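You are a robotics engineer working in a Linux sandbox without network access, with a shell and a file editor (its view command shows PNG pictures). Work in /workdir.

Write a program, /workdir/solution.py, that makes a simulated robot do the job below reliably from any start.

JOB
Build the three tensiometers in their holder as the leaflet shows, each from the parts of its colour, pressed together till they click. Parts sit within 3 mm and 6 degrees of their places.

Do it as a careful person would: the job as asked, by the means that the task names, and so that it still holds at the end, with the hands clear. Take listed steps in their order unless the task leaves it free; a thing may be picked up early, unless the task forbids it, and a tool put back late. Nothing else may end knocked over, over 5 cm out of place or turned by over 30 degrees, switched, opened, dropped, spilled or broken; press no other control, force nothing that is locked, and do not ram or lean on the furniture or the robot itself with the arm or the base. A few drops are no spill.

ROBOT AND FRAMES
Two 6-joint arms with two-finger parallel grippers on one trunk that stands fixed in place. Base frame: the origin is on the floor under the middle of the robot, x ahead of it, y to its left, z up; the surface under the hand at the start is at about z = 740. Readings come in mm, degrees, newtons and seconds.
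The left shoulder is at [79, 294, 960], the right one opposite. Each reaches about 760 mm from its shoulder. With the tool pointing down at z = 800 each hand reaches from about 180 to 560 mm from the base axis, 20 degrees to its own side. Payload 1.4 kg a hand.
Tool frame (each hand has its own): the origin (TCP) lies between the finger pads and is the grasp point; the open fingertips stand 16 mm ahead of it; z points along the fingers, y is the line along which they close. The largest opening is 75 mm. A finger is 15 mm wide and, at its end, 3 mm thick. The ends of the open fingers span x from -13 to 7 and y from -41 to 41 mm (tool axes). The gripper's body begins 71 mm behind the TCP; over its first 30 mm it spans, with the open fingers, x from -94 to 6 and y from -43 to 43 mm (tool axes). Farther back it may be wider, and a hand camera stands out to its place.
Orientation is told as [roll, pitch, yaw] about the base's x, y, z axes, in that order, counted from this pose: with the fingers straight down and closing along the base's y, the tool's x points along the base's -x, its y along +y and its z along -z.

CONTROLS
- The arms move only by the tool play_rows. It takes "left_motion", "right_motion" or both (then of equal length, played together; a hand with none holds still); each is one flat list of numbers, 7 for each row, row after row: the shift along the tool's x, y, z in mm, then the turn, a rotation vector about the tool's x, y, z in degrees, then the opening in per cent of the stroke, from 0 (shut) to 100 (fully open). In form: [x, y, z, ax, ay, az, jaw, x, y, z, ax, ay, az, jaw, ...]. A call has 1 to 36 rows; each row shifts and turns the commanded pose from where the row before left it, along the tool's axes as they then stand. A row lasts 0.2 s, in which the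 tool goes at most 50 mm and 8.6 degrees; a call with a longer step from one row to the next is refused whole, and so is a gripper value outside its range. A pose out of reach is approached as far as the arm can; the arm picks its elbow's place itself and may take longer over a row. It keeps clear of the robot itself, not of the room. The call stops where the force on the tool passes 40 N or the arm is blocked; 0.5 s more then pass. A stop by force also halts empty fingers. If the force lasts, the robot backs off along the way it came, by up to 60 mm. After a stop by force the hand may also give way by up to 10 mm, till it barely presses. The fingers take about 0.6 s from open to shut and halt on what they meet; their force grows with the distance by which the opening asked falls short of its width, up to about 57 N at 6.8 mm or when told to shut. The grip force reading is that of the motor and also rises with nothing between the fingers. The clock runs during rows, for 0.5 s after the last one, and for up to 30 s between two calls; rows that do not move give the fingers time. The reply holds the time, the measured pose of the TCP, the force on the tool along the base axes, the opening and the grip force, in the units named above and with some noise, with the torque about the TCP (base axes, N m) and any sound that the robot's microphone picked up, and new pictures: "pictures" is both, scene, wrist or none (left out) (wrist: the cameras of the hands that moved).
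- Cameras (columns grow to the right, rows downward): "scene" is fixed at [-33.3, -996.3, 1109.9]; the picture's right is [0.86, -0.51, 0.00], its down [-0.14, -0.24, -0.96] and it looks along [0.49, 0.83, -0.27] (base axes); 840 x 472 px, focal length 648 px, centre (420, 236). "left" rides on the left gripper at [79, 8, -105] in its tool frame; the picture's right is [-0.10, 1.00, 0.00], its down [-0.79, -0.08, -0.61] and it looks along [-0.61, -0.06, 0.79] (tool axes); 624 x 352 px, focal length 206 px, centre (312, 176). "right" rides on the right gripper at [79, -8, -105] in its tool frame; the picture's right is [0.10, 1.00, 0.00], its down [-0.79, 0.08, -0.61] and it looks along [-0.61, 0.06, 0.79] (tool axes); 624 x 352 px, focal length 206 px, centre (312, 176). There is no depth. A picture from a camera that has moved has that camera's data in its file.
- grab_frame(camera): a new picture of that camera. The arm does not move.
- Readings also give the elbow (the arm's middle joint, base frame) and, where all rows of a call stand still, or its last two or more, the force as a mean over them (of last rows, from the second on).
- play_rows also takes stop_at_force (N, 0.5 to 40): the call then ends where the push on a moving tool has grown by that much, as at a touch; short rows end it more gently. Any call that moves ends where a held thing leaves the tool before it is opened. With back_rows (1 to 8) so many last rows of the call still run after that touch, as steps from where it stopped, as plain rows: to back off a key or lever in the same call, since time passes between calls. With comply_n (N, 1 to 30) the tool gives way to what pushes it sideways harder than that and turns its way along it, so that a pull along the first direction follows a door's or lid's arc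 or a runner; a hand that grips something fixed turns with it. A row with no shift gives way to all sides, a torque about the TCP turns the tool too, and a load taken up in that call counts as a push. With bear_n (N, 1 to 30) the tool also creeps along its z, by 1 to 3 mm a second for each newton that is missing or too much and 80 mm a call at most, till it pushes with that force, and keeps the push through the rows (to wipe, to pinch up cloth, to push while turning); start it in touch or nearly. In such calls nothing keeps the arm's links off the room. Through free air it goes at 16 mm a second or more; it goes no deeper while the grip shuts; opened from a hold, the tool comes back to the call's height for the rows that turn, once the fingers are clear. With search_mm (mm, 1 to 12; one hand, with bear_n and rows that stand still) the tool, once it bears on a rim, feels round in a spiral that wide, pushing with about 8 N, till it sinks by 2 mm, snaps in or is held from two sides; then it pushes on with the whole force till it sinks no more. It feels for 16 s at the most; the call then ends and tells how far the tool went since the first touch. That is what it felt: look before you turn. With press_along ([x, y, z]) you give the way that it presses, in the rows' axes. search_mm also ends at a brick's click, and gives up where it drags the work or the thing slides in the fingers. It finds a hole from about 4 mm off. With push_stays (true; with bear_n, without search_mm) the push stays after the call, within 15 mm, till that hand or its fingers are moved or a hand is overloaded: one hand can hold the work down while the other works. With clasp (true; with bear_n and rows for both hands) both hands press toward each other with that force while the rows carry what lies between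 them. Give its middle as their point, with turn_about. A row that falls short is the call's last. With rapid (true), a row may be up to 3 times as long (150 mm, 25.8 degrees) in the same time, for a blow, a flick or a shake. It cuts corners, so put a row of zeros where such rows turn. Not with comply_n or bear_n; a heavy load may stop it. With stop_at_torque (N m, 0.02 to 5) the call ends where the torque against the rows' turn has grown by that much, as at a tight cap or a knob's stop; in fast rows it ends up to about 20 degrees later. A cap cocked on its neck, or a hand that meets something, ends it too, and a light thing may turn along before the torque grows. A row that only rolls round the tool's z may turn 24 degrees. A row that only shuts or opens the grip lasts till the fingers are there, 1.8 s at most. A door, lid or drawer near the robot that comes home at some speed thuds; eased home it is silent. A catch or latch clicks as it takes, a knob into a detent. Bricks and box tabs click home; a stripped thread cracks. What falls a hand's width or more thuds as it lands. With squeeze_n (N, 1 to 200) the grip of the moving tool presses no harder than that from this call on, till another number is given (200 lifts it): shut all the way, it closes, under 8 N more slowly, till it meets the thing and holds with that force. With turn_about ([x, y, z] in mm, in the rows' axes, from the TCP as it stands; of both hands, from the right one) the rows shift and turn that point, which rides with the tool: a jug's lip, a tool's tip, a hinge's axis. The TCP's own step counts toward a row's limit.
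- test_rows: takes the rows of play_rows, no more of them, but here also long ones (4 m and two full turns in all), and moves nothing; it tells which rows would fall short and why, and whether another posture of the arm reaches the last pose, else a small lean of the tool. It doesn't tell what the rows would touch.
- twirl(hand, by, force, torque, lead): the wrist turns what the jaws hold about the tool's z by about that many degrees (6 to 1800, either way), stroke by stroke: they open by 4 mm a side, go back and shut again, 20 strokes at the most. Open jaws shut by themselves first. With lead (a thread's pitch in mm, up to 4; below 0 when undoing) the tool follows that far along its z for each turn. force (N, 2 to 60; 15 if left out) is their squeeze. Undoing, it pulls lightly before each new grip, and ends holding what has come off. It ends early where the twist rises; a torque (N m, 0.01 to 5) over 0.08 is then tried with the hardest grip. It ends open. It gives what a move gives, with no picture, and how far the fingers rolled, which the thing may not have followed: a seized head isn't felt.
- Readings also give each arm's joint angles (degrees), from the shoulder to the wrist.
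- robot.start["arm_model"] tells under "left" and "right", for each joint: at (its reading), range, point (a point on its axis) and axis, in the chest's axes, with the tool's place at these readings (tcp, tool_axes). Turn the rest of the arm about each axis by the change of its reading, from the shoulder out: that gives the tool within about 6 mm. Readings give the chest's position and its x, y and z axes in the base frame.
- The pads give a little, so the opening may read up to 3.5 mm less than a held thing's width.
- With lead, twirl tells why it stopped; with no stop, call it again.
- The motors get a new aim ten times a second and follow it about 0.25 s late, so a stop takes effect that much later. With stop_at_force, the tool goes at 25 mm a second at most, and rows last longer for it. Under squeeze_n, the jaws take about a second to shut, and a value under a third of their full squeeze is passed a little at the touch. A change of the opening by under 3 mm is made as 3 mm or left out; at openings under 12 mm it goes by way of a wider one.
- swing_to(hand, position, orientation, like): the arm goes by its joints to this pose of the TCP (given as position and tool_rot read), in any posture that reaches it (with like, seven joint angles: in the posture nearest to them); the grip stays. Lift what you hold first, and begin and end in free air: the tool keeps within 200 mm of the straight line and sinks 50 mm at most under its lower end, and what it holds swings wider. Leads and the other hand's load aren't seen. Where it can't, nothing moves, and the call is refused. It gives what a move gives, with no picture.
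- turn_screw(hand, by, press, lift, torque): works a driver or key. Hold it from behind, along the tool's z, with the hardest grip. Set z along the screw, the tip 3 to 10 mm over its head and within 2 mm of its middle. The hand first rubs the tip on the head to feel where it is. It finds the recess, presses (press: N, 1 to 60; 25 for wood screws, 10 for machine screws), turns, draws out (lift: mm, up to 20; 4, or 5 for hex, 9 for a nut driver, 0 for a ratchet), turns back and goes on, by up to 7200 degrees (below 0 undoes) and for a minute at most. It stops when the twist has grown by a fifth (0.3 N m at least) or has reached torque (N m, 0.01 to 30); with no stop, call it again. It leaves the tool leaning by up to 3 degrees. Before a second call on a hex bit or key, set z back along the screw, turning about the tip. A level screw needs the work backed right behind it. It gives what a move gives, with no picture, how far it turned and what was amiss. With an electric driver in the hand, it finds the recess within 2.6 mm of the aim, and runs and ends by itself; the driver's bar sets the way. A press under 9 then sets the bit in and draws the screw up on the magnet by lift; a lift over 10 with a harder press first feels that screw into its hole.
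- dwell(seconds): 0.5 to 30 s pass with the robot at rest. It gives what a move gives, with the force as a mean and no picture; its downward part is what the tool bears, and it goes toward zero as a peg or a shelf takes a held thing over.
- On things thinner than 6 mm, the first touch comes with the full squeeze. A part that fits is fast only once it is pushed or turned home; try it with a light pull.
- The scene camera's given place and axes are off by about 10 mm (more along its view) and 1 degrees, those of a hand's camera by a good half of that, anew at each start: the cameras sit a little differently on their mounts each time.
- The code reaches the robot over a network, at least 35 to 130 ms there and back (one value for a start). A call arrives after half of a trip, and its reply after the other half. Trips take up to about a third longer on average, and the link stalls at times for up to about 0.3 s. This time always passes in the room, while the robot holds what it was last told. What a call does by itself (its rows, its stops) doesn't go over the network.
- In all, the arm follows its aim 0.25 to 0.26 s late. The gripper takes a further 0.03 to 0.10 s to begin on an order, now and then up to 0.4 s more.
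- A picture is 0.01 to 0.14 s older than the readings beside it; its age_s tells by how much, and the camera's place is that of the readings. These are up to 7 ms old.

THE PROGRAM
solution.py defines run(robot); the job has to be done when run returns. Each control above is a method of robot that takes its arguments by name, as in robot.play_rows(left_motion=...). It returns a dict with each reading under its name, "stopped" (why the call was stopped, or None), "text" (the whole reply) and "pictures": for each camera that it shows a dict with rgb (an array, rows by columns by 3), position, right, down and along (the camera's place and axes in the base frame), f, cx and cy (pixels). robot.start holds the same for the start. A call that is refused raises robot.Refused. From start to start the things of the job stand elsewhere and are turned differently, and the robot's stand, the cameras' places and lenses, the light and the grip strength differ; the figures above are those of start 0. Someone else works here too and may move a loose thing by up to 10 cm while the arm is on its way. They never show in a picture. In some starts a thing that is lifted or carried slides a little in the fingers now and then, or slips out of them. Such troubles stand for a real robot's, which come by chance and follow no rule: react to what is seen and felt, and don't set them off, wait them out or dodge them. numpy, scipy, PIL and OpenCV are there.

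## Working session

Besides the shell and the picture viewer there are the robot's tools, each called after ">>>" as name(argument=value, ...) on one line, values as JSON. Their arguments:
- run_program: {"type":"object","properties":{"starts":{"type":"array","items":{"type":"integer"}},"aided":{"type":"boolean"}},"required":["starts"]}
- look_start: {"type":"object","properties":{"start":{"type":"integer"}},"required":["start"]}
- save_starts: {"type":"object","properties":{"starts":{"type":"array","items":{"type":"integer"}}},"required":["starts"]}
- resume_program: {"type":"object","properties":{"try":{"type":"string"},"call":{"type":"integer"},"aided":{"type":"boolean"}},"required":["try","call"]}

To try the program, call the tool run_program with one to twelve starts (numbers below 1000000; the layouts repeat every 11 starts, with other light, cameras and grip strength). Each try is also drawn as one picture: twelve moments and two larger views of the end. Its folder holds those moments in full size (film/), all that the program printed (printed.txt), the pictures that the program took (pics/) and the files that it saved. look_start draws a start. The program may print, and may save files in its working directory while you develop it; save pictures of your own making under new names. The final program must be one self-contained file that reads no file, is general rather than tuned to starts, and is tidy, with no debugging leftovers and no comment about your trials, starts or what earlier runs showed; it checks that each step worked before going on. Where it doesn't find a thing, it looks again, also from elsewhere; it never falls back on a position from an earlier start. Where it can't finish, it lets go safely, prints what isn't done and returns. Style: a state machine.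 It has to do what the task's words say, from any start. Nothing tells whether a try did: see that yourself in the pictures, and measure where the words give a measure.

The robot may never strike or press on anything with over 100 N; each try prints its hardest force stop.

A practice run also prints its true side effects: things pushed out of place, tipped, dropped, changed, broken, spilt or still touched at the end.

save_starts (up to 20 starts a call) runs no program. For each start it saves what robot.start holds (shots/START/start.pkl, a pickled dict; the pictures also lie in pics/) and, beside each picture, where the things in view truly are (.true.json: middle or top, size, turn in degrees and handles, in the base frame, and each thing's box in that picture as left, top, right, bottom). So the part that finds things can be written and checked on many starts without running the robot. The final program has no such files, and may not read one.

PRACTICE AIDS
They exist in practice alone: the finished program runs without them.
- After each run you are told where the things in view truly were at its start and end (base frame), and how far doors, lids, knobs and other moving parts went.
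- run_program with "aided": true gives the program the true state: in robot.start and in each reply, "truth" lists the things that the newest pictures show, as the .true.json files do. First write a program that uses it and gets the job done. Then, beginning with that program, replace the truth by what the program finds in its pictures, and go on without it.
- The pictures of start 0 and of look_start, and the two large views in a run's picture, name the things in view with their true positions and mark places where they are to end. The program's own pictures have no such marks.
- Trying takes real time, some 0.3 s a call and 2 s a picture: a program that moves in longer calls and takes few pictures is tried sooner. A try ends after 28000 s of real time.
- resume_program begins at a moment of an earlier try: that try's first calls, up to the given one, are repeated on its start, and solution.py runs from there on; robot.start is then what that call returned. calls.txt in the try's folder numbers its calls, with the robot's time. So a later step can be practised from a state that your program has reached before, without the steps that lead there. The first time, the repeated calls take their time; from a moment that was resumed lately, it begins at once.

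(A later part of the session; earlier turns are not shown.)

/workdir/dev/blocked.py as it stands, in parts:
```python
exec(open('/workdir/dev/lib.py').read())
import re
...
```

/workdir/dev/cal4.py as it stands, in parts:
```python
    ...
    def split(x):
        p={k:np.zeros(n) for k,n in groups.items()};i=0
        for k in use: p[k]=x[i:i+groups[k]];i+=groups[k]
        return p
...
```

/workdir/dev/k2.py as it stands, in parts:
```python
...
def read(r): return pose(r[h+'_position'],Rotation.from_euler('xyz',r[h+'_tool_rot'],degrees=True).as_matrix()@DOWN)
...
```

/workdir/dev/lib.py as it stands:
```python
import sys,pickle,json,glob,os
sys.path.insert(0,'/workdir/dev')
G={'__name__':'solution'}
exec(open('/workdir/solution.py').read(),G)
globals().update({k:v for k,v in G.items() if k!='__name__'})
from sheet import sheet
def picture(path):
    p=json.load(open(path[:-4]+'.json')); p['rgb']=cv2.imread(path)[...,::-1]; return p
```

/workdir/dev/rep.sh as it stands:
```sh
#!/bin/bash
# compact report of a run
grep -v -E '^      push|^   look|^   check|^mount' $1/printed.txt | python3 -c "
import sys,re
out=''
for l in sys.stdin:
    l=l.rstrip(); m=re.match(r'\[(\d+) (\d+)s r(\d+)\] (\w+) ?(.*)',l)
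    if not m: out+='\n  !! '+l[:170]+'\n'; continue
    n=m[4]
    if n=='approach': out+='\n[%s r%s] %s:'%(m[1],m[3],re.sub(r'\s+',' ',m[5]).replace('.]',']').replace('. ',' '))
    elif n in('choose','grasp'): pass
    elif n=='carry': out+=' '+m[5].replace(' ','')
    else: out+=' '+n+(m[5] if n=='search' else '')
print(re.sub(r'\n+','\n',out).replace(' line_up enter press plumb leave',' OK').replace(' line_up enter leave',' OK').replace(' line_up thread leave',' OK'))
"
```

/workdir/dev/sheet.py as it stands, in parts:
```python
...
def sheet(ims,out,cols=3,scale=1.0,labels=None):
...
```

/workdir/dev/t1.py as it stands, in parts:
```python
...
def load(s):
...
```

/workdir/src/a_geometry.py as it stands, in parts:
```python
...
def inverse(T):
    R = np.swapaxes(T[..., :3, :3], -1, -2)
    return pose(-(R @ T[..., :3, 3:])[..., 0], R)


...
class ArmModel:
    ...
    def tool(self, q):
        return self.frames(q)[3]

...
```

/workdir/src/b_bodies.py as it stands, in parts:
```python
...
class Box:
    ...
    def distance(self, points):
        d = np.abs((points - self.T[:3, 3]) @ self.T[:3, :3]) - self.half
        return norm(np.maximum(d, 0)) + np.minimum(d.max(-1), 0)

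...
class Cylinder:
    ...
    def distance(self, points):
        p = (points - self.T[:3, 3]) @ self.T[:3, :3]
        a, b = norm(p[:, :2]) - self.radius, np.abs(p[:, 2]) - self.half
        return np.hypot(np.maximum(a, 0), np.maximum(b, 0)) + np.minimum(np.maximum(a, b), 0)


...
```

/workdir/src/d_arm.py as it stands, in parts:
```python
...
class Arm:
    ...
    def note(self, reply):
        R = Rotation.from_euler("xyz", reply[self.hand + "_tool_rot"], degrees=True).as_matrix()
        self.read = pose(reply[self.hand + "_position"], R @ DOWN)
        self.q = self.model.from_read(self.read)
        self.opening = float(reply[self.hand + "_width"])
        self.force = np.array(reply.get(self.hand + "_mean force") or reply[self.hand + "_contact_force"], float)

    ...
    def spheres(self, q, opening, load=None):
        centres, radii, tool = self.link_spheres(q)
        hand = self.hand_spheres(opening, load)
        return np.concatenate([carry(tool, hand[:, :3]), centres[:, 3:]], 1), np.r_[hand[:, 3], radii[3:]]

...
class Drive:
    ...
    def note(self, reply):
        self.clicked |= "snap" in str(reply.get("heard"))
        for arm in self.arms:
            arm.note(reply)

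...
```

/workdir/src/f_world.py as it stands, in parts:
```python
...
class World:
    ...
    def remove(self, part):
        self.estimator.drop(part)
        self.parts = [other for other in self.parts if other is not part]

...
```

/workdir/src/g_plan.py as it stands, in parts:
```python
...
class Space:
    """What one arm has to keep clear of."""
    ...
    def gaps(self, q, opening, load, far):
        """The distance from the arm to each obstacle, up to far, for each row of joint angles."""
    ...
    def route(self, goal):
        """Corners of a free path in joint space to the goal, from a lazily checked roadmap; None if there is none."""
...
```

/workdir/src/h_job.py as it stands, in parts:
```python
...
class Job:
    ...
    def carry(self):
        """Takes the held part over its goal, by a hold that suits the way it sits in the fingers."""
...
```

```bash
cd /workdir; for s in 33 38; do echo == $s; dev/rep.sh runs/029_start$s | cut -c1-260; done
```

```text
== 33
 survey
[32 r125] drip collar at [590 -38 746] t0 right lean 30 h13 cost 1.1 open 56 -> [ 315 -604 746] t0: search['drip collar']
[43 r157] drip collar at [590 -38 746] t0 left lean 38 h13 cost 3.4 open 49 -> [315 131 746] t0: w40.0 set_down
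[61 r183] green cup at [368 216 778] t0 right lean 60 h50 cost 0.1 open 38 -> STACK: w22.9 OK
[86 r218] orange cup at [ 309 -186 778] t0 left lean 52 h50 cost 0.2 open 38 -> STACK: w22.6 OK
[110 r256] blue cup at [436 -3 778] t0 right lean 45 h49 cost 0.3 open 38 -> STACK: w22.6 OK
[136 r300] green shaft at [399 72 751] t94 right lean -60 h58 cost 3.4 open 34 -> [345 -64 776] t0: w18.5 set_down
  !! setback: the right arm can't reach that far
 recover w18.5 set_down search['green shaft']
[161 r355] green shaft at [318 -55 752] t93 left lean 90 h44 cost 3.2 open 34 -> STACK: w18.9 line_up try_again w18.9 line_up enter line_up enter line_up enter put_back w18.9 set_down
[224 r446] green shaft at [342 -67 752] t93 left lean 75 h8 cost 4.6 open 40 -> STACK: w24.4 line_up try_again w24.4 line_up try_again w24.4 line_up enter line_up enter put_back drop
  !!    HEARD thud
 search['green shaft']
[278 r546] green shaft at [625 50 752] t93 left lean -60 h11 cost 5.1 open 33 -> [345 -64 753] t93: w24.4 set_down search['orange tube']
[300 r586] green shaft at [342 -61 751] t94 right lean 60 h46 cost 3.5 open 34 -> STACK: w18.9 OK
[335 r639] orange shaft at [509 202 807] t0 left lean 38 h57 cost 1.6 open 34 -> STACK: w18.9 OK
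[376 r701] blue shaft at [510 284 827] t0 left lean 60 h122 cost 2.2 open 34 -> STACK: w18.9 line_up enter OK
[422 r764] drip collar at [ 601 -129 746] t0 right lean 22 h12 cost 0.6 open 56 -> STACK:
  !! setback: the right hand is held up 3 mm short
 recover
[431 r777] drip collar at [313 134 745] t0 right lean 22 h12 cost 0.7 open 56 -> STACK: w39.6 line_up
  !! Traceback (most recent call last):
  !!   File "/workdir/dev/dbg.py", line 76, in run
  !!     else: job.run()
  !!           ~~~~~~~^^
  !!   File "solution.py", line 1947, in run
  !!     state = state()
  !!   File "solution.py", line 2226, in line_up
  !!     self.look(self.world.stacks.get(colour))
  !!     ~~~~~~~~~^^^^^^^^^^^^^^^^^^^^^^^^^^^^^^^
  !!   File "solution.py", line 2002, in look
  !!     self.views = [self.world.look(self.arm, target, unsure)]
  !!                   ~~~~~~~~~~~~~~~^^^^^^^^^^^^^^^^^^^^^^^^^^
  !!   File "solution.py", line 1472, in look
  !!     self.trace(view, arm, target)  #DEV
  !!     ~~~~~~~~~~^^^^^^^^^^^^^^^^^^^
  !!   File "/workdir/dev/dbg.py", line 38, in wtrace
  !!     s=Sighting.of(view,b,bodies,2)
  !!   File "solution.py", line 762, in of
  !!     points, directions, surfaces = map(np.concatenate, zip(*body.edges(local, 2.5 * depth / view.f)))
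  !!                                                             ~~~~~~~~~~^^^^^^^^^^^^^^^^^^^^^^^^^^^^^
  !!   File "solution.py", line 472, in edges
  !!     found.append(circle_samples(z * UP, radius, step, self.colour))
  !!                  ~~~~~~~~~~~~~~^^^^^^^^^^^^^^^^^^^^^^^^^^^^^^^^^^^
  !!   File "solution.py", line 340, in circle_samples
  !!     n = int(np.clip(2 * np.pi * radius / step, 12, 56))
  !! ValueError: cannot convert float NaN to integer
  !! END real 793 calls 442

== 38
 survey
[32 r124] green cup at [563 131 778] t0 left lean 45 h49 cost 0.3 open 38 -> STACK: w22.9 OK
[64 r177] orange cup at [471 80 778] t0 right lean 45 h49 cost 0.3 open 38 -> STACK:
  !! setback: the right hand is held up 3 mm short
 recover
[75 r190] orange cup at [471 80 778] t0 left lean 45 h49 cost 0.3 open 38 -> STACK: w22.9 OK
[105 r230] blue cup at [348 307 778] t0 left lean 52 h50 cost 0.7 open 38 -> STACK: w22.9 OK
[132 r274] green shaft at [457 373 751] t94 left lean 82 h44 cost 4.0 open 34 -> STACK: w18.6 OK search['blue shaft']
[166 r333] green shaft at [514 -14 854] t0 left lean 22 h40 cost 1.3 open 34 -> STACK: press plumb leave
[186 r364] orange shaft at [502 206 807] t0 left lean 45 h81 cost 1.9 open 34 -> STACK: w18.6 OK abandon
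[218 r407] drip collar at [ 309 -114 746] t0 right lean 22 h12 cost 0.7 open 56 -> STACK: w40.0 set_down
[238 r433] drip collar at [ 396 -165 746] t0 left lean 38 h13 cost 0.8 open 56 -> STACK: w39.1 OK search['green tube']
[266 r482] drip collar at [405 48 746] t0 right lean 38 h13 cost 0.9 open 56 -> STACK: w40.6 line_up thread try_again w41.5 OK
[301 r545] green tube at [ 355 -562 753] t90 right lean 90 h8 cost 3.7 open 40 -> STACK: w25.1 OK
[336 r612] orange tube at [355 -78 753] t90 left lean 90 h39 cost 3.3 open 33 -> STACK: w25.1 line_up enter line_up enter line_up enter line_up enter put_back w24.8 set_down
[403 r708] orange tube at [308 31 753] t89 right lean 68 h39 cost 3.8 open 40 -> STACK: w24.8 line_up enter OK
[445 r777] green gauge at [ 341 -494 758] t0 right lean 30 h22 cost 1.3 open 62 -> STACK: w46.8 OK
[481 r833] orange gauge at [ 412 -401 770] t1 right lean 30 h22 cost 1.2 open 62 -> STACK: w46.8 OK take_up_again abandon take_up_again abandon inspect
  !! green [  3.7  -2.9 203.9]
  !! orange [  2.8  -0.2 243.9]
  !! blue [-0.6  0.1 75.3]
 finish
  !! not done: the blue tensiometer's shaft
  !! not done: the blue tensiometer's collar
  !! not done: the blue tensiometer's tube
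  !! not done: the blue tensiometer's gauge
  !! END real 905 calls 529
```

```bash
cd /workdir; for s in 35 37; do echo == $s; dev/rep.sh runs/029_start$s | cut -c1-240; done
```

```text
== 35
 survey
[32 r121] green tube at [ 675 -333 752] t89 right lean end h28 cost 3.1 open 70 -> [ 445 -111 754] t90:
  !! setback: the right hand is held up 3 mm short
 recover
[40 r144] orange tube at [ 630 -260 753] t89 right lean 113 h39 cost 1.2 open 40 -> [ 355 -516 754] t90: w25.2 set_down
[57 r171] green cup at [ 342 -119 752] t89 right lean 60 h59 cost 2.3 open 31 -> STACK: w22.8 OK search['green tube']
[85 r217] green tube at [ 675 -333 753] t90 right lean end h28 cost 2.9 open 70 -> [ 445 -111 754] t90: w55.1 set_down
[104 r246] orange cup at [ 368 -315 752] t89 right lean 52 h59 cost 4.2 open 38 -> STACK: w22.8 OK search['blue tube']
[135 r298] blue cup at [374 -78 778] t0 right lean 45 h49 cost 0.3 open 38 -> STACK: w22.8 OK
[165 r341] green shaft at [ 485 -208 751] t94 right lean 90 h44 cost 7.4 open 27 -> STACK: w19.0 line_up try_again w19.0 line_up enter OK
[218 r414] green shaft at [ 563 -127 854] t0 right lean 15 h40 cost 1.1 open 34 -> STACK:
  !! setback: the right hand is held up 5 mm short
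 recover
[227 r425] green shaft at [ 563 -128 853] t1 right lean 22 h40 cost 1.8 open 34 -> STACK: press plumb leave
[248 r452] orange shaft at [594 68 806] t0 right lean 45 h81 cost 1.8 open 34 -> STACK: w18.7 OK
[286 r507] orange shaft at [ 559 -222 873] t2 right lean 7 h32 cost 1.0 open 34 -> STACK:
[288 r511] orange shaft at [ 560 -222 873] t1 right lean 15 h80 cost 1.1 open 34 -> STACK: press plumb leave
[313 r545] blue shaft at [630 142 826] t0 right lean 68 h122 cost 2.3 open 34 -> STACK:
  !! setback: the right hand is held up 5 mm short
 recover
[323 r557] blue shaft at [630 143 827] t0 right lean 68 h98 cost 2.7 open 34 -> STACK:
  !! setback: the right hand is held up 6 mm short
 recover
[329 r564] blue shaft at [630 142 827] t1 right lean 90 h124 cost 2.7 open 34 -> STACK: w18.7 OK search['blue shaft']
[388 r663] blue shaft at [ 568 -320 830] t18 right lean 38 h121 cost 1.4 open 34 -> STACK:
  !! setback: the right hand is held up 6 mm short
 recover
[396 r677] blue shaft at [ 568 -320 830] t22 right lean 38 h97 cost 1.9 open 34 -> STACK:
  !! setback: no free path for the right arm
 recover
[398 r682] blue shaft at [ 568 -320 830] t22 right lean 45 h121 cost 2.3 open 34 -> STACK:
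  !! setback: no free path for the right arm
 recover
[401 r689] blue shaft at [ 568 -320 830] t22 right lean 68 h122 cost 2.4 open 34 -> STACK: search['blue shaft']
[407 r708] blue shaft at [ 611 -210 753] t93 right lean 120 h133 cost 8.7 open 27 -> [ 355 -771 754] t93: search['blue shaft']
[433 r792] blue shaft at [ 630 -299 767] t106 right lean 120 h52 cost 4.0 open 27 -> [ 355 -771 754] t93: search['blue shaft']
[459 r905] blue shaft at [ 627 -308 774] t113 right lean 128 h98 cost 4.4 open 34 -> [ 355 -771 754] t93:
  !! setback: the right hand is held up 3 mm short
 recover abandon
[467 r918] drip collar at [373 41 746] t0 right lean 30 h12 cost 0.6 open 56 -> STACK: w39.4 OK
[493 r958] drip collar at [ 380 -405 746] t0 right lean 30 h12 cost 0.7 open 56 -> STACK: w40.5 OK
[522 r1003] green tube at [ 445 -112 753] t90 right lean 90 h8 cost 3.7 open 40 -> STACK: w25.2 line_up try_again w24.8 drop
  !!    HEARD thud
 search['green tube']
[545 r1048] green tube at [ 422 -245 753] t90 right lean 90 h8 cost 6.6 open 33 -> STACK: w25.2 OK
[576 r1101] orange tube at [ 352 -514 753] t90 right lean 68 h8 cost 2.9 open 40 -> STACK: w24.8 line_up enter line_up enter line_up enter line_up enter put_back w24.8 set_down
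[652 r1222] orange tube at [361 -66 753] t90 right lean 82 h8 cost 3.4 open 40 -> STACK: w24.8 OK
[684 r1275] green gauge at [ 433 -293 756] t180 right lean -128 h20 cost 2.6 open 62 -> [ 355 -516 765] t90: w46.2 set_down
[700 r1300] green gauge at [ 359 -516 764] t92 right lean 75 h24 cost 2.7 open 62 -> STACK: w46.6 OK
[736 r1356] green gauge at [ 564 -127 942] t3 right lean 30 h22 cost 1.8 open 62 -> STACK: press plumb leave
[761 r1392] orange gauge at [ 481 -597 770] t1 right lean 30 h22 cost 1.3 open 62 -> STACK: w46.6 OK take_up_again
[797 r1454] blue shaft at [ 626 -309 774] t114 right lean 135 h76 cost 2.0 open 34 -> [355 -51 754] t93:
  !! setback: the right hand is held up 4 mm short
 recover
[808 r1472] blue shaft at [ 626 -308 774] t114 right lean 135 h100 cost 2.7 open 34 -> [355 -51 754] t93:
  !! setback: the right hand is held up 8 mm short
 recover
[814 r1484] blue shaft at [ 626 -309 774] t114 right lean 135 h122 cost 3.2 open 27 -> [ 415 -291 754] t93: search['blue shaft']
[826 r1515] blue shaft at [ 627 -307 774] t113 right lean 120 h100 cost 3.3 open 34 -> [ 415 -291 754] t93:
  !! setback: the right arm can't reach that far
 recover w19.0 set_down
[845 r1546] blue shaft at [ 419 -291 753] t93 right lean 90 h100 cost 3.7 open 34 -> STACK: w18.7 OK
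[877 r1589] drip collar at [ 358 -178 746] t0 right lean 30 h12 cost 0.8 open 56 -> STACK: w40.1 OK
[901 r1627] blue tube at [ 448 -412 753] t90 right lean 75 h8 cost 3.4 open 40 -> STACK: w24.8 line_up enter line_up enter line_up enter line_up enter put_back w24.8 set_down
[974 r1737] blue tube at [ 354 -474 753] t89 right lean 75 h39 cost 3.2 open 40 -> STACK: w25.2 line_up enter line_up enter line_up enter line_up enter put_back w24.8 set_down
[1044 r1825] blue tube at [ 410 -200 753] t90 right lean 60 h8 cost 3.7 open 40 -> STACK: w24.8 OK
[1075 r1879] blue gauge at [ 502 -373 760] t60 right lean 38 h22 cost 2.4 open 62 -> STACK: w46.2 OK inspect
  !! green [  3.   -2.5 203.9]
  !! orange [ -0.   -0.2 243.7]
  !! blue [ -1.7   4.4 284. ]
 finish
  !! END real 1958 calls 1126

== 37
 survey
[32 r127] green cup at [303 228 778] t0 right lean 52 h50 cost 0.2 open 38 -> STACK: w22.7 OK
[56 r176] orange cup at [490 50 790] t0 right lean 52 h50 cost 0.3 open 38 -> STACK: w23.0 OK
[83 r211] blue cup at [464 345 778] t0 left lean 52 h50 cost 0.2 open 38 -> STACK: w23.0 line_up enter line_up enter line_up enter OK
[153 r313] green shaft at [362 150 751] t94 left lean -105 h7 cost 3.1 open 33 -> [300 12 753] t93: w25.0 set_down
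[169 r340] green shaft at [297 12 752] t93 right lean 60 h44 cost 3.1 open 34 -> STACK: w18.9 OK
[205 r392] green shaft at [506 -20 853] t1 right lean 15 h40 cost 1.3 open 34 -> STACK: press plumb leave
[229 r424] orange shaft at [493 166 807] t0 left lean 38 h81 cost 1.4 open 34 -> STACK: w18.9 OK
[261 r475] blue shaft at [482 247 827] t0 right lean 52 h98 cost 2.2 open 34 -> STACK: w19.1 OK
[299 r536] blue shaft at [ 503 -210 893] t0 right lean 7 h96 cost 0.8 open 34 -> STACK: press plumb leave
[323 r571] drip collar at [407 -39 745] t0 left lean 38 h13 cost 0.8 open 56 -> STACK: w41.0 OK
[347 r611] drip collar at [ 393 -106 745] t0 right lean 38 h13 cost 0.8 open 56 -> STACK: w39.6 OK
[373 r652] drip collar at [ 603 -107 746] t0 right lean 22 h12 cost 1.5 open 56 -> STACK: w40.3 OK
[400 r692] green tube at [ 551 -313 752] t89 right lean 90 h8 cost 3.4 open 40 -> STACK: w25.2 OK
[435 r757] orange tube at [ 547 -478 753] t90 right lean 90 h8 cost 4.3 open 33 -> STACK: w24.7 OK
[470 r824] blue tube at [ 475 -463 753] t90 right lean -45 h39 cost 2.2 open 33 -> [ 300 -648 769] t0: w24.8 set_down search['blue tube']
[490 r857] blue tube at [ 294 -657 768] t0 right lean 22 h35 cost 1.5 open 40 -> STACK: w24.8 OK
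[525 r907] green gauge at [ 272 -222 758] t0 left lean 30 h22 cost 1.2 open 62 -> STACK:
  !! setback: the left hand is held up 3 mm short
 recover
[537 r921] green gauge at [ 272 -222 758] t1 left lean 30 h22 cost 1.4 open 62 -> STACK:
  !! setback: the left hand is held up 4 mm short
 recover
[545 r929] green gauge at [ 272 -221 758] t1 right lean 30 h22 cost 1.6 open 62 -> STACK: w46.6 OK
[576 r977] orange gauge at [ 358 -433 769] t1 right lean 22 h22 cost 1.1 open 62 -> STACK: w46.6 OK
[613 r1037] blue gauge at [ 353 -262 758] t0 right lean 22 h22 cost 1.3 open 62 -> STACK: w47.0 line_up
  !! setback: the right arm can't reach that far
 recover w47.0 line_up try_again
  !! setback: the right arm can't reach that far
 recover w46.8 line_up
  !! setback: the right arm can't reach that far
 recover put_back
  !! setback: the right arm can't reach that far
 recover put_back
  !! setback: the right arm can't reach that far
 recover put_back
  !! setback: the right arm can't reach that far
 recover put_back
  !! setback: the right arm can't reach that far
 recover drop search['blue gauge']
[662 r1127] blue gauge at [ 317 -264 757] t180 left lean -128 h20 cost 1.8 open 62 -> [300 12 765] t90: w47.0 set_down
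[679 r1158] blue gauge at [304 15 764] t91 right lean 75 h24 cost 2.5 open 62 -> STACK:
  !! setback: the right hand is held up 12 mm short
 recover
[686 r1169] blue gauge at [303 15 764] t91 left lean 75 h24 cost 3.3 open 62 -> STACK:
  !! setback: no free path for the left arm
 recover
[689 r1174] blue gauge at [303 15 763] t92 right lean 97 h26 cost 3.5 open 62 -> STACK: w46.4 OK
[725 r1234] blue gauge at [ 505 -209 1022] t1 right lean 30 h22 cost 2.7 open 62 -> STACK: press plumb leave inspect
  !! green [  1.8   0.2 204. ]
  !! orange [  1.9   0.7 244. ]
  !! blue [  2.9  -1.7 284. ]
 finish
  !! END real 1295 calls 766
```

```bash
cd /workdir; tail -4 runs/029_start33/log.txt; echo; sed -n '423,428p' runs/029_start33/log.txt; echo; sed -n '64,72p' runs/029_start38/log.txt; echo;  sed -n '606,640p' runs/029_start37/log.txt | cut -c1-150
```

```text
439 734.8 right 6 [307.9, 136.4, 807.2] [0.9, -22.7, 52.2] w 39.6 g 6.7 F [-0.3, 0.7, -0.9]  
440 735.8 right 2 [307.9, 136.4, 807.3] [0.9, -22.7, 52.2] w 39.6 g 7.3 F [0.3, 1.1, -1.3]  
441 739.2 right 13 [512.2, -17.5, 935.4] [1.2, -20.8, 32.3] w 39.6 g 6.7 F [-2.1, -1.2, 0.1]  
442 740.1 right 2 [512.2, -17.5, 935.5] [1.2, -20.8, 32.3] w 39.6 g 6.4 F [-1.9, -1.5, 0.4]  

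423 706.4 left 19 [290.6, 301.1, 1017.7] [-0.1, -7.4, 0.0] w 34.4 g 0.1 F [1.9, 0.6, 1.6]  
424 711.4 right 21 [593.8, -124.6, 827.8] [0.1, -21.8, 12.7] w 56.2 g 0.2 F [-0.4, -0.1, 1.1]  
425 712.3 right 2 [593.8, -124.6, 827.7] [0.1, -21.8, 12.7] w 56.2 g 0.1 F [-0.7, 0.5, 1.0]  
426 714.0 right 4 [596.2, -124.3, 779.5] [0.1, -21.7, 12.6] w 56.2 g 0.1 F [-5.9, -1.6, 0.3]  
427 715.0 right 2 [595.0, -124.6, 779.9] [-0.2, -21.9, 13.1] w 56.2 g 0.0 F [4.0, 1.3, -1.2]  
428 716.0 right 2 [597.1, -123.7, 783.6] [-0.2, -22.3, 13.2] w 56.2 g 0.0 F [-7.7, -1.4, -0.4]  

64 132.3 left 2 [475.8, 6.0, 857.1] [-0.5, -45.0, -30.8] w 38.8 g 0.0 F [3.2, -0.7, -1.5]  
65 136.3 left 14 [291.0, 299.7, 1017.9] [0.2, -7.0, 0.0] w 38.8 g 0.0 F [-0.1, 0.0, -1.6]  
66 141.1 right 21 [437.9, 49.7, 844.3] [-0.4, -45.8, 48.4] w 38.1 g 0.0 F [1.8, 1.6, 1.3]  
67 142.0 right 2 [437.7, 49.8, 844.3] [-0.4, -45.7, 48.4] w 38.1 g 0.0 F [1.1, 0.6, 0.0]  
68 143.7 right 4 [460.9, 72.0, 814.8] [-0.5, -46.2, 48.6] w 38.1 g 0.0 F [-4.2, -3.1, 0.7]  
69 144.6 right 2 [460.9, 72.0, 814.8] [-0.5, -46.2, 48.6] w 38.1 g 0.2 F [-2.4, -2.6, 1.2]  
70 146.5 right 5 [470.7, 86.6, 798.2] [-0.7, -46.3, 48.9] w 38.1 g 0.1 F [-2.6, -2.5, 1.0]  
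71 147.5 right 2 [470.8, 87.1, 798.4] [-1.1, -45.8, 49.0] w 38.1 g 0.0 F [-2.3, -2.7, 0.7]  
72 148.4 right 2 [469.1, 84.3, 795.3] [-0.7, -45.8, 48.3] w 38.1 g 0.1 F [2.1, 2.0, -1.7]  

606 984.1 right 2 [514.2, -105.2, 1000.9] [3.4, -26.2, 10.8] w 47.2 g 7.9 F [1.2, 0.5, 1.3]  
607 988.3 right 18 [518.1, -102.5, 1001.1] [3.7, -27.4, 10.7] w 47.2 g 7.5 F [8.2, 3.4, 6.9]  
608 989.5 right 3 [517.1, -104.7, 1001.0] [3.5, -26.6, 10.6] w 47.0 g 8.4 F [-4.3, -2.8, -2.3]  
609 990.5 right 2 [516.8, -104.1, 1000.7] [3.5, -27.0, 10.7] w 47.2 g 7.3 F [5.3, 2.0, 7.3]  
610 991.5 right 2 [517.4, -104.7, 1000.0] [3.4, -26.8, 10.4] w 47.0 g 7.2 F [-5.7, -1.7, 1.2]  
611 992.5 right 2 [515.2, -106.7, 996.0] [2.8, -25.7, 10.8] w 61.9 g 0.1 F [-5.2, -2.7, -3.6]  
612 994.5 right 7 [490.2, -111.6, 1055.2] [2.4, -25.6, 11.1] w 61.9 g 0.2 F [3.7, 0.5, 2.5]  
613 995.6 right 2 [490.2, -111.5, 1055.0] [2.4, -25.6, 11.1] w 61.9 g 0.1 F [1.9, -0.7, 1.7]  
614 999.8 right 14 [337.9, -259.1, 837.7] [2.1, -26.3, 0.7] w 61.9 g 0.0 F [-2.8, -0.9, 0.4]  
615 1000.8 right 2 [337.9, -259.0, 837.8] [2.2, -26.3, 0.8] w 61.9 g 0.1 F [-0.4, 0.3, -0.2]  
616 1002.5 right 4 [357.2, -255.1, 795.7] [2.7, -26.3, 0.9] w 61.9 g 0.0 F [-2.3, 0.4, 1.4]  
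617 1003.5 right 2 [357.2, -255.1, 795.7] [2.7, -26.3, 0.9] w 61.9 g 0.0 F [-2.3, -0.6, 1.5]  
618 1005.3 right 5 [363.2, -257.5, 771.6] [2.1, -25.7, 0.9] w 61.9 g 0.0 F [-1.4, -0.2, 0.1]  
619 1006.3 right 2 [364.1, -256.8, 774.5] [2.1, -25.7, 1.0] w 61.9 g 0.1 F [-0.2, -0.9, -2.4]  
620 1008.0 right 2 [364.5, -257.1, 774.8] [2.5, -25.6, 0.8] w 47.0 g 51.9 F [0.0, 0.3, -1.0]  
621 1009.9 right 6 [362.9, -256.6, 819.2] [2.5, -25.3, 0.8] w 47.0 g 52.4 F [0.1, 0.4, -3.2]  
622 1010.9 right 2 [363.0, -256.6, 819.2] [2.5, -25.3, 0.8] w 47.0 g 52.8 F [0.8, 0.7, -2.4]  
623 1014.8 right 14 [526.4, -199.9, 1080.7] [3.1, -30.7, 0.1] w 47.0 g 51.8 F [-7.4, -2.6, -8.6]  
624 1015.8 right 2 [527.2, -199.7, 1081.9] [3.2, -31.0, 0.1] w 47.0 g 51.9 F [-8.2, -1.8, -6.1]  
625 1017.8 right 5 [505.5, -204.3, 1051.4] [1.5, -23.4, 0.8] w 47.0 g 52.1 F [-9.2, -1.9, -5.9]  
626 1019.0 right 3 [517.3, -202.2, 1052.1] [2.1, -25.9, 0.5] w 47.0 g 52.2 F [3.7, 1.1, 3.1]  
627 1020.0 right 2 [518.5, -200.6, 1052.4] [2.2, -26.2, 0.6] w 47.0 g 52.0 F [5.3, 0.8, 3.1]  
628 1021.0 right 2 [518.5, -200.6, 1052.4] [2.2, -26.2, 0.6] w 47.0 g 52.2 F [5.0, 1.3, 2.3]  
629 1022.8 right 4 [518.4, -200.6, 1052.4] [2.2, -26.2, 0.6] w 47.0 g 52.0 F [4.3, 0.8, 2.2]  
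630 1023.8 right 2 [518.4, -200.6, 1052.4] [2.2, -26.2, 0.6] w 47.0 g 51.7 F [4.1, 0.8, 2.2]  
631 1026.4 right 6 [555.6, -192.9, 1086.9] [-4.8, -36.7, 34.2] w 47.0 g 51.7 F [-1.6, 1.2, -8.0]  
632 1027.4 right 2 [556.0, -192.6, 1088.1] [-4.9, -36.9, 34.2] w 47.0 g 52.2 F [-4.0, 0.8, -9.1]  
633 1029.1 right 4 [556.0, -192.7, 1088.2] [-5.0, -36.9, 34.2] w 47.0 g 52.1 F [-4.3, 0.0, -8.0]  
634 1030.9 right 6 [506.3, -218.9, 1113.3] [-3.7, -33.5, 33.3] w 46.8 g 52.1 F [-2.0, 1.1, -2.3]  
635 1031.9 right 2 [505.7, -219.0, 1112.2] [-3.5, -33.2, 33.2] w 46.8 g 52.0 F [-1.1, 0.5, -2.8]  
636 1033.5 right 3 [511.9, -201.8, 1068.6] [-0.2, -27.8, 32.1] w 46.8 g 52.6 F [-7.9, -1.4, -8.8]  
637 1034.5 right 2 [511.9, -201.8, 1068.6] [-0.2, -27.8, 32.1] w 46.8 g 52.1 F [-8.4, -1.6, -8.9]  
638 1036.3 right 4 [511.9, -201.8, 1068.6] [-0.2, -27.8, 32.1] w 46.8 g 52.3 F [-6.7, -0.5, -7.1]  
639 1038.1 right 6 [463.9, -226.5, 1089.6] [0.3, -25.2, 31.6] w 46.8 g 51.9 F [4.6, 1.2, 0.9]  
640 1039.1 right 2 [463.8, -226.5, 1089.6] [0.3, -25.2, 31.6] w 46.8 g 51.9 F [4.0, 0.8, 0.2]  
```

View /workdir/runs/029_start38/film.png

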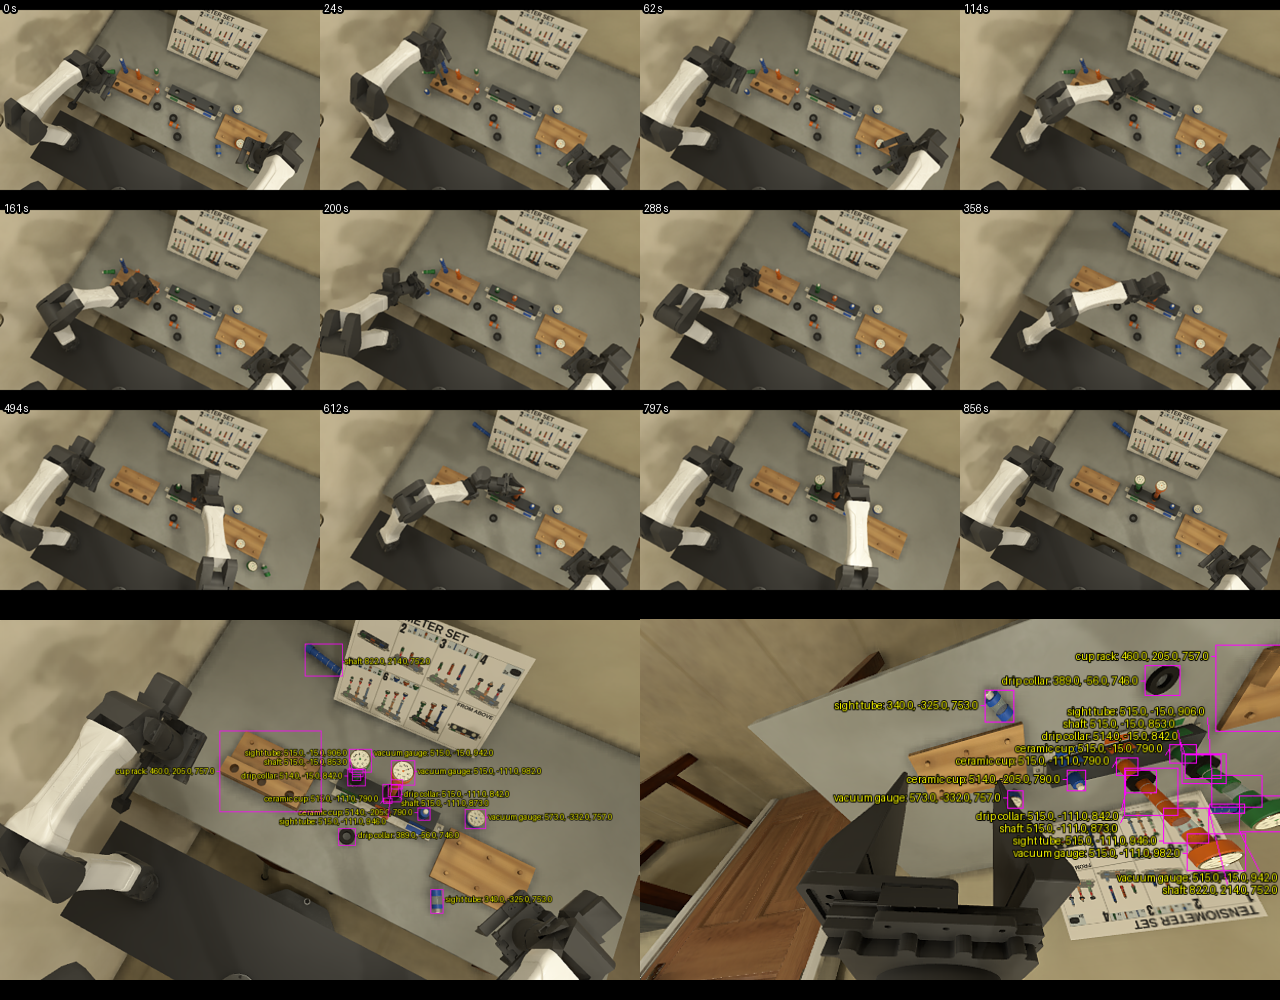

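```bash
cd /workdir; grep -n -A14 '^\[132 ' runs/029_start38/printed.txt | cut -c1-170 | head -24; sed -n '131,150p' runs/029_start38/log.txt | cut -c1-140; head -3 runs/029_start38/calls.txt | cut -c1-300; cat dev/sheet.py
```

```text
82:[132 235s r274] choose 
83:[132 235s r274] approach green shaft at [457. 373. 751.] t94 left lean 82 h44 cost 4.0 open 34 -> STACK
84-   look 22 target [78 82] c [456.3 373.7 751. ] t94.1
85-   look 23 target [100 108] c [456.6 373.9 751. ] t94.1
86-[137 248s r282] grasp 
87-   look 24 load 0.92 d [ 0.4  0.2  0.6 -0.6] lean 82
88-[140 252s r287] carry w 18.6
89-[141 258s r294] line_up 
90-   look 25 target [ 3 21] c [513.  -13.7 789.9] t0.1 load 0.65 d [-0.1  0.2  1.5 -2.1] lean 80
91-   look 26 target [58 69] c [513.9 -14.  790. ] t1.5 load 0.71 d [-0.   0.2  1.1 -0.5] lean 82
92-[145 263s r300] enter 
93-      push 6.7 0N h 6.7 [-0.2 -0.3  0.  -0.   0.2  0. ] [ 0. -0.  2.]  
94-      push 1.7 0N h 1.9 [-0.5 -0.5  0.  -0.1  0.2 -0.1] [-2.  1.  2.]  
95-[147 265s r302] press 
96-      push 0.0 4N h -0.4 [-0.7 -0.9  0.1  0.2  0.3 -0.1] [ 2. -0.  6.]  
97-      push 0.0 8N h -1.8 [-1.2 -0.1  0.1  0.1  0.3 -0.2] [ 2. -1.  5.]  
131 234.4 left 7 [482.6, -166.8, 852.8] [-1.2, -52.6, -49.6] w 38.8 g 0.2 F [3.0, -3.0, -0.6]  
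132 235.3 left 2 [482.6, -166.8, 852.8] [-1.2, -52.6, -49.6] w 38.8 g 0.0 F [2.4, -4.4, -1.2]  
133 242.6 left 29 [456.4, 382.6, 826.3] [0.1, 11.2, 116.3] w 33.8 g 0.0 F [1.8, 1.3, 0.8]  
134 243.6 left 2 [456.4, 382.5, 826.2] [0.1, 11.2, 116.3] w 33.8 g 0.1 F [1.2, 1.1, 0.3]  
135 245.1 left 4 [453.4, 381.7, 782.7] [0.0, 11.9, 117.0] w 33.8 g 0.1 F [0.3, -1.0, 1.5]  
136 246.0 left 2 [453.3, 381.7, 782.6] [0.0, 11.9, 117.0] w 33.8 g 0.1 F [0.7, -0.7, 1.2]  
137 247.7 left 5 [454.2, 382.3, 760.5] [0.6, 11.9, 117.7] w 33.8 g 0.1 F [0.3, -0.5, 2.0]  
138 248.9 left 2 [454.3, 382.2, 760.6] [0.6, 11.9, 117.7] w 18.6 g 54.6 F [-1.2, -0.5, 1.9]  
139 250.6 left 6 [454.4, 381.7, 803.1] [0.7, 11.9, 117.7] w 18.6 g 55.0 F [-0.3, -0.2, -2.2]  
140 251.6 left 2 [454.5, 381.8, 803.2] [0.7, 11.9, 117.7] w 18.6 g 55.3 F [0.2, 0.2, -1.9]  
141 257.9 left 28 [506.8, -10.6, 900.1] [-1.0, -82.0, -29.2] w 18.6 g 54.6 F [0.1, -0.6, 1.1]  
142 258.8 left 2 [506.8, -10.6, 900.1] [-1.1, -82.0, -29.1] w 18.6 g 54.4 F [0.2, -0.9, 0.7]  
143 260.4 left 4 [508.3, -10.5, 878.6] [-0.3, -80.3, -29.9] w 18.6 g 55.3 F [-2.2, 0.1, 1.7]  
144 261.4 left 2 [508.4, -10.5, 878.6] [-0.3, -80.4, -29.9] w 18.6 g 55.2 F [-1.3, 0.6, 1.5]  
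145 262.6 left 2 [511.2, -12.0, 881.1] [-0.6, -80.7, -29.6] w 18.6 g 54.8 F [-1.6, 0.0, 1.0]  
146 263.8 left 3 [510.6, -12.3, 870.8] [-0.4, -80.5, -29.8] w 18.6 g 54.9 F [0.4, -0.2, 2.5]  
147 264.7 left 2 [510.2, -12.5, 866.0] [-0.5, -80.5, -29.8] w 18.6 g 54.9 F [-2.0, 1.3, 1.5]  
148 265.7 left 2 [506.8, -11.8, 863.6] [-0.4, -81.8, -30.0] w 18.6 g 55.0 F [1.5, -0.2, 5.9]  
149 266.6 left 2 [506.2, -11.0, 862.2] [-0.6, -81.8, -29.9] w 18.6 g 54.8 F [2.3, -0.6, 4.7]  
150 267.6 left 2 [505.0, -11.2, 859.3] [0.7, -81.2, -31.2] w 18.6 g 55.2 F [1.9, -0.5, 9.6]  
1 1.6 s play_rows
2 2.7 s play_rows
3 3.7 s play_rows
import sys,pickle,numpy as np,cv2
def sheet(ims,out,cols=3,scale=1.0,labels=None):
    ims=[cv2.resize(i,None,fx=scale,fy=scale,interpolation=cv2.INTER_CUBIC if scale>1 else cv2.INTER_AREA) if scale!=1 else i.copy() for i in ims]
    H=max(i.shape[0] for i in ims);W=max(i.shape[1] for i in ims)
    S=np.zeros((H*((len(ims)+cols-1)//cols),W*cols,3),np.uint8)
    for n,i in enumerate(ims):
        i=np.ascontiguousarray(i)
        if labels is not None: cv2.putText(i,str(labels[n]),(4,16),0,0.55,(255,255,0),2)
        S[n//cols*H:n//cols*H+i.shape[0],n%cols*W:n%cols*W+i.shape[1]]=i
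    cv2.imwrite(out,S[...,::-1])
def pics(run):
    L=pickle.load(open(f'/workdir/runs/{run}/log.pkl','rb'));out=[]
    for n,(name,k,r,c) in enumerate(L):
        for cam,p in r.get('pictures',{}).items(): out.append((n,cam,p,r))
    return out
```

```bash
cd /workdir; cat > dev/ls.py <<'E'
import sys,cv2; sys.path.insert(0,'/workdir/dev'); from sheet import sheet
run=sys.argv[1]; ns=[int(x) for x in sys.argv[2].split(',')]; sc=float(sys.argv[3]) if len(sys.argv)>3 else .5
sheet([cv2.imread(f'/workdir/runs/{run}/L{n:03d}.jpg')[...,::-1] for n in ns],'/workdir/v/s.png',cols=int(sys.argv[4]) if len(sys.argv)>4 else 2,scale=sc,labels=ns)
E
python dev/ls.py 029_start38 21,22,23,24,25,27; ls runs/029_start38/film
```

```text
00_0s.png
01_24s.png
02_62s.png
03_114s.png
04_161s.png
05_200s.png
06_288s.png
07_358s.png
08_494s.png
09_612s.png
10_797s.png
11_856s.png
```

View /workdir/v/s.png

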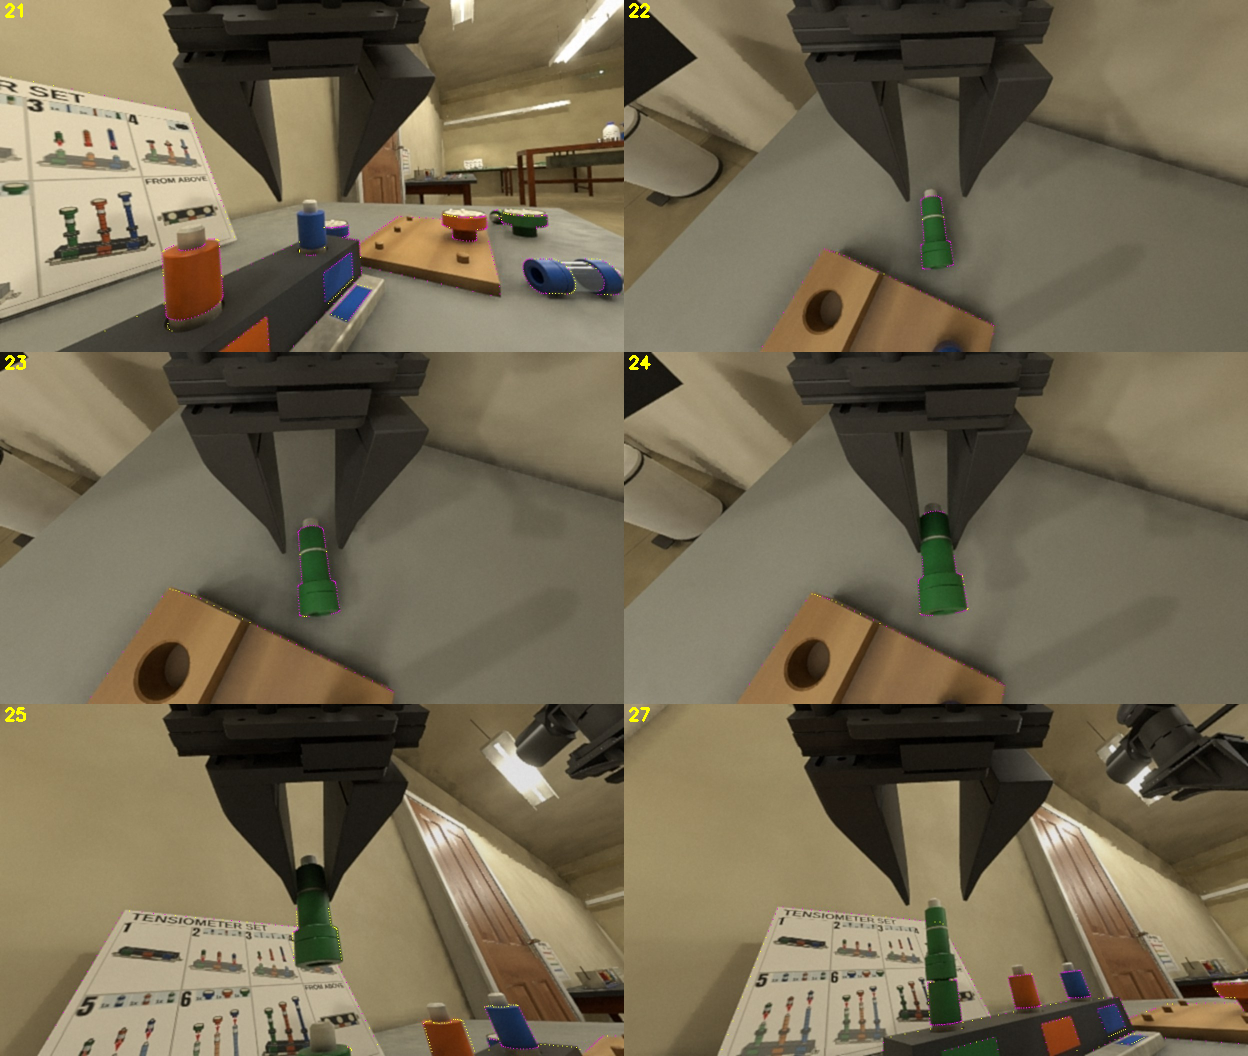

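```bash
cd /workdir; cat >> dev/lib.py <<'E'
import re
def ck(run,n):
    fs=sorted(glob.glob(f'/workdir/runs/{run}/ck_*.pkl')); f=[x for x in fs if int(x[-8:-4])<=n][-1]
    return pickle.load(open(f,'rb'))[0]
def logpose(run,n):
    l=open(f'/workdir/runs/{run}/log.txt').read().split('\n')[n-1]; v=[json.loads(x) for x in re.findall(r'\[[^\]]*\]',l)]
    h=l.split()[2]; return h,{h+'_position':v[0],h+'_tool_rot':v[1],h+'_width':float(l.split(' w ')[1].split()[0]),h+'_contact_force':v[2]}
def at(job,run,n):
    h,r=logpose(run,n); arm=[a for a in job.drive.arms if a.hand==h][0]; arm.note(r); return arm
E
cat > dev/r1.py <<'E'
exec(open('/workdir/dev/lib.py').read())
run='029_start38'; job=ck(run,132); w=job.world
arm=at(job,run,141); goal=arm.q.copy(); arm=at(job,run,140); arm.play=np.zeros(6)
rec=pickle.load(open(f'runs/{run}/load_024.pkl','rb'))
p=[p for p in w.parts if str(p)=='green shaft'][0]; w.remove(p); arm.load=p.at(rec['result'])
sp=Space(w,arm,other_parked=False); c=sp.route(goal); print(arm.q,c)
k=6+[str(t) for t in w.things].index('blue shaft'); q0=arm.q
for q1 in c:
    qs=np.linspace(q0,q1,30); g=sp.gaps(qs,arm.opening,arm.load,60)
    print(g[:,k].round()); q0=q1
    cen,rad=arm.spheres(qs,arm.opening,arm.load); i=g[:,k].argmin()
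    d=np.min([s.distance(cen[i]) for s in sp.groups[k]],0)-rad; j=d.argmin(); print(i,j,len(rad),cen[i,j],rad[j],carry(inverse(arm.model.tool(qs[i])),cen[i,j]))
E
python dev/r1.py
```

```text
[ 22.8  37.3  99.9  42.4 -11.9 -94.9] [array([ 20.1,  32.6, 102.6,  21.9,  -2.7, -71.7]), array([-14.4,  22.8, 101.6, -34.1,  -0.1, -45.3]), array([-36.7,  33.2, 124.5, -59.6,   6.4,  -1. ])]
[34. 33. 33. 33. 32. 32. 32. 32. 31. 31. 31. 31. 31. 31. 31. 31. 31. 31. 31. 31. 31. 31. 31. 31. 31. 31. 31. 31. 31. 31.]
19 165 319 [471.5 310.1 922.7] 8.0 [  91.8    0.9 -107.3]
[31. 27. 24. 22. 22. 24. 27. 29. 32. 36. 35. 33. 32. 34. 37. 43. 49. 57. 60. 60. 60. 60. 60. 60. 60. 60. 60. 60. 60. 60.]
3 165 319 [475.2 289.  922.6] 8.0 [  91.8    0.9 -107.3]
[60. 60. 60. 60. 60. 60. 60. 60. 60. 60. 60. 60. 60. 60. 60. 60. 60. 60. 60. 60. 60. 60. 60. 60. 60. 60. 60. 60. 60. 60.]
0 192 319 [ 558.7  164.2 1061. ] 19.0 [ -4.  32. -78.]
```

```bash
cd /workdir; sed -n '/^\[576 .*approach/,/^\[652 /p' runs/029_start35/printed.txt | cut -c1-150 | head -60
```

```text
[576 1079s r1101] approach orange tube at [ 352. -514.  753.] t90 right lean 68 h8 cost 2.9 open 40 -> STACK
   look 142 target [ 83 100] c [ 352.5 -513.6  753. ] t89.6
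   look 143 target [ 83 117] c [ 352.4 -513.8  752.9] t89.4
[583 1092s r1109] grasp 
   look 144 load 0.49 d [-0.2  0.  -0.5 -0.4] lean 67
[586 1096s r1114] carry w 24.8
[587 1100s r1119] line_up 
   look 145 target [57 63] c [ 560.8 -222.3  840. ] t0.9 load 0.69 d [ 0.  0.  0. -0.] lean 60
   look 146 target [71 95] c [ 558.8 -222.5  840. ] t0.1 load 0.52 d [ 0.8  0.2 -0.8  1.4] lean 61
[593 1108s r1130] enter 
      push 6.8 0N h 13.8 [ 3.6  1.3 -0.4  0.3 -1.7  0. ] [0. 0. 3.]  
      push 8.8 0N h 14.4 [ 3.6  0.4 -0.3  0.2 -1.6  0. ] [ 0. -0. -0.]  
      push 9.4 2N h 13.3 [ 2.1  0.7 -0.2  0.3 -0.8  0.4] [-1.  0.  2.]  
      push 8.3 4N h 12.4 [ 1.8  1.5 -0.2  0.4 -0.9  0.4] [-0.  0.  6.]  
      push 7.4 6N h 12.0 [ 1.2  2.1 -0.2  0.1 -0.8  0.4] [ 0. -0.  7.]  
      push 12.0 0N h 14.4 [ 2.1  2.3 -0.2  0.2 -0.8  0.2] [-2. -1. -0.]  
      push 16.8 0N h 16.8 [ 1.   1.8 -0.1  0.1 -0.2  0.1] [-3. -0. -2.]  
[600 1115s r1141] line_up 
   look 147 target [71 89] c [ 559.1 -221.9  839.9] t0.4 load 0.64 d [ 0.5  0.2 -0.3  0.4] lean 60
   look 148 target [68 95] c [ 558.8 -221.9  839.9] t0.6 load 0.65 d [ 0.4  0.1 -0.2 -0.1] lean 60
[607 1122s r1150] enter 
      push 6.8 0N h 14.1 [ 4.9 -0.  -0.5  0.3 -2.  -0.1] [2. 0. 3.]  
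      push 9.1 0N h 14.6 [ 4.8 -0.7 -0.5  0.3 -1.9 -0.2] [ 0.  0. -0.]  
      push 9.6 2N h 14.1 [ 3.8 -0.3 -0.3  0.3 -1.1  0.1] [-1.  0.  2.]  
      push 9.1 4N h 12.9 [ 3.4  0.3 -0.3  0.3 -0.9  0.1] [-2.  0.  4.]  
      push 7.9 6N h 12.3 [ 3.  -0.1 -0.3  0.4 -1.1  0.2] [2. 1. 8.]  
      push 12.3 0N h 15.1 [ 3.3 -0.4 -0.3  0.2 -1.   0.2] [ 3.  0. -1.]  
      push 16.8 0N h 16.2 [ 0.6 -0.8  0.   0.   0.   0.1] [ 0. -0. -1.]  
[614 1129s r1160] line_up 
   look 149 target [83 95] c [ 556.1 -222.3  840. ] t0.6 load 0.51 d [ 0.5  0.1 -0.4  1.2] lean 61
   look 150 target [82 95] c [ 556.4 -222.3  840. ] t0.2 load 0.64 d [ 0.5  0.1 -0.3  0.5] lean 60
[622 1138s r1172] enter 
      push 6.8 0N h 13.1 [ 4.  -0.2 -0.3 -0.  -1.5  0. ] [ 0. -0.  5.]  
      push 8.1 0N h 13.6 [ 3.9  0.9 -0.4 -0.1 -1.6  0. ] [-2. -0.  0.]  
      push 8.6 2N h 13.2 [ 3.4  0.2 -0.2 -0.  -1.   0. ] [2. 0. 3.]  
      push 8.2 4N h 12.0 [ 3.3 -0.6 -0.2 -0.  -1.   0. ] [0. 0. 5.]  
      push 7.0 6N h 11.0 [ 3.8  0.4 -0.3  0.1 -1.3 -0. ] [-1.  0.  9.]  
      push 11.0 0N h 13.9 [ 4.8 -0.8 -0.3  0.  -1.5 -0.2] [ 0. -0.  0.]  
      push 16.8 0N h 15.1 [ 0.7 -0.8 -0.  -0.2 -0.1 -0. ] [-1. -0. -2.]  
[629 1145s r1182] line_up 
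   look 151 target [84 95] c [ 556.2 -222.3  839.9] t0.1 load 0.60 d [ 1.   0.2 -0.7  1.2] lean 61
   look 152 target [73 87] c [ 556.1 -222.1  840. ] t0.6 load 0.69 d [ 0.3  0.1  0.  -0.1] lean 60
[637 1154s r1193] enter 
      push 6.8 0N h 13.8 [ 3.4  0.2 -0.3  0.3 -1.2  0.1] [-1.  1.  3.]  
      push 8.8 0N h 14.7 [ 3.2 -0.  -0.3  0.2 -1.1  0. ] [-2. -1. -1.]  
      push 9.7 2N h 13.6 [ 1.7  0.7 -0.2  0.  -0.9  0.2] [-1. -1.  2.]  
      push 8.6 4N h 13.0 [ 0.5 -0.9 -0.2  0.1 -0.7  0.2] [1. 1. 5.]  
      push 8.0 6N h 12.1 [ 0.7 -0.2 -0.1 -0.1 -0.6  0.2] [ 2. -0.  7.]  
      push 12.1 0N h 15.2 [ 0.4 -1.4 -0.1 -0.3 -0.4  0. ] [-2. -1. -2.]  
      push 16.8 0N h 17.3 [-1.7 -1.6  0.1 -0.4  0.2  0. ] [-1. -0. -3.]  
[644 1160s r1202] put_back 
[645 1162s r1205] carry w 24.8
[646 1168s r1213] set_down 
   look 153 load 0.79 d [ 0.  0.  0. -0.] lean 67
   look 154 target [ 88 102] c [360.9 -66.1 752.9] t89.6
[652 1177s r1221] choose 
```

```bash
cd /workdir; cat > dev/lc.py <<'E'
"""crops of look pictures around the hand"""
import sys,cv2; sys.path.insert(0,'/workdir/dev'); from sheet import sheet
items=[a.split(':') for a in sys.argv[1:]]
ims=[];lab=[]
for run,ns in items:
    for n in ns.split(','):
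        ims.append(cv2.imread(f'/workdir/runs/{run}/L{int(n):03d}.jpg')[250:704,470:790,::-1]); lab.append(run[-2:]+':'+n)
sheet(ims,'/workdir/v/s.png',cols=4,labels=lab)
E
python dev/lc.py 029_start35:143,144,145,146,150,152,153,154
```

```text
(no output)
```

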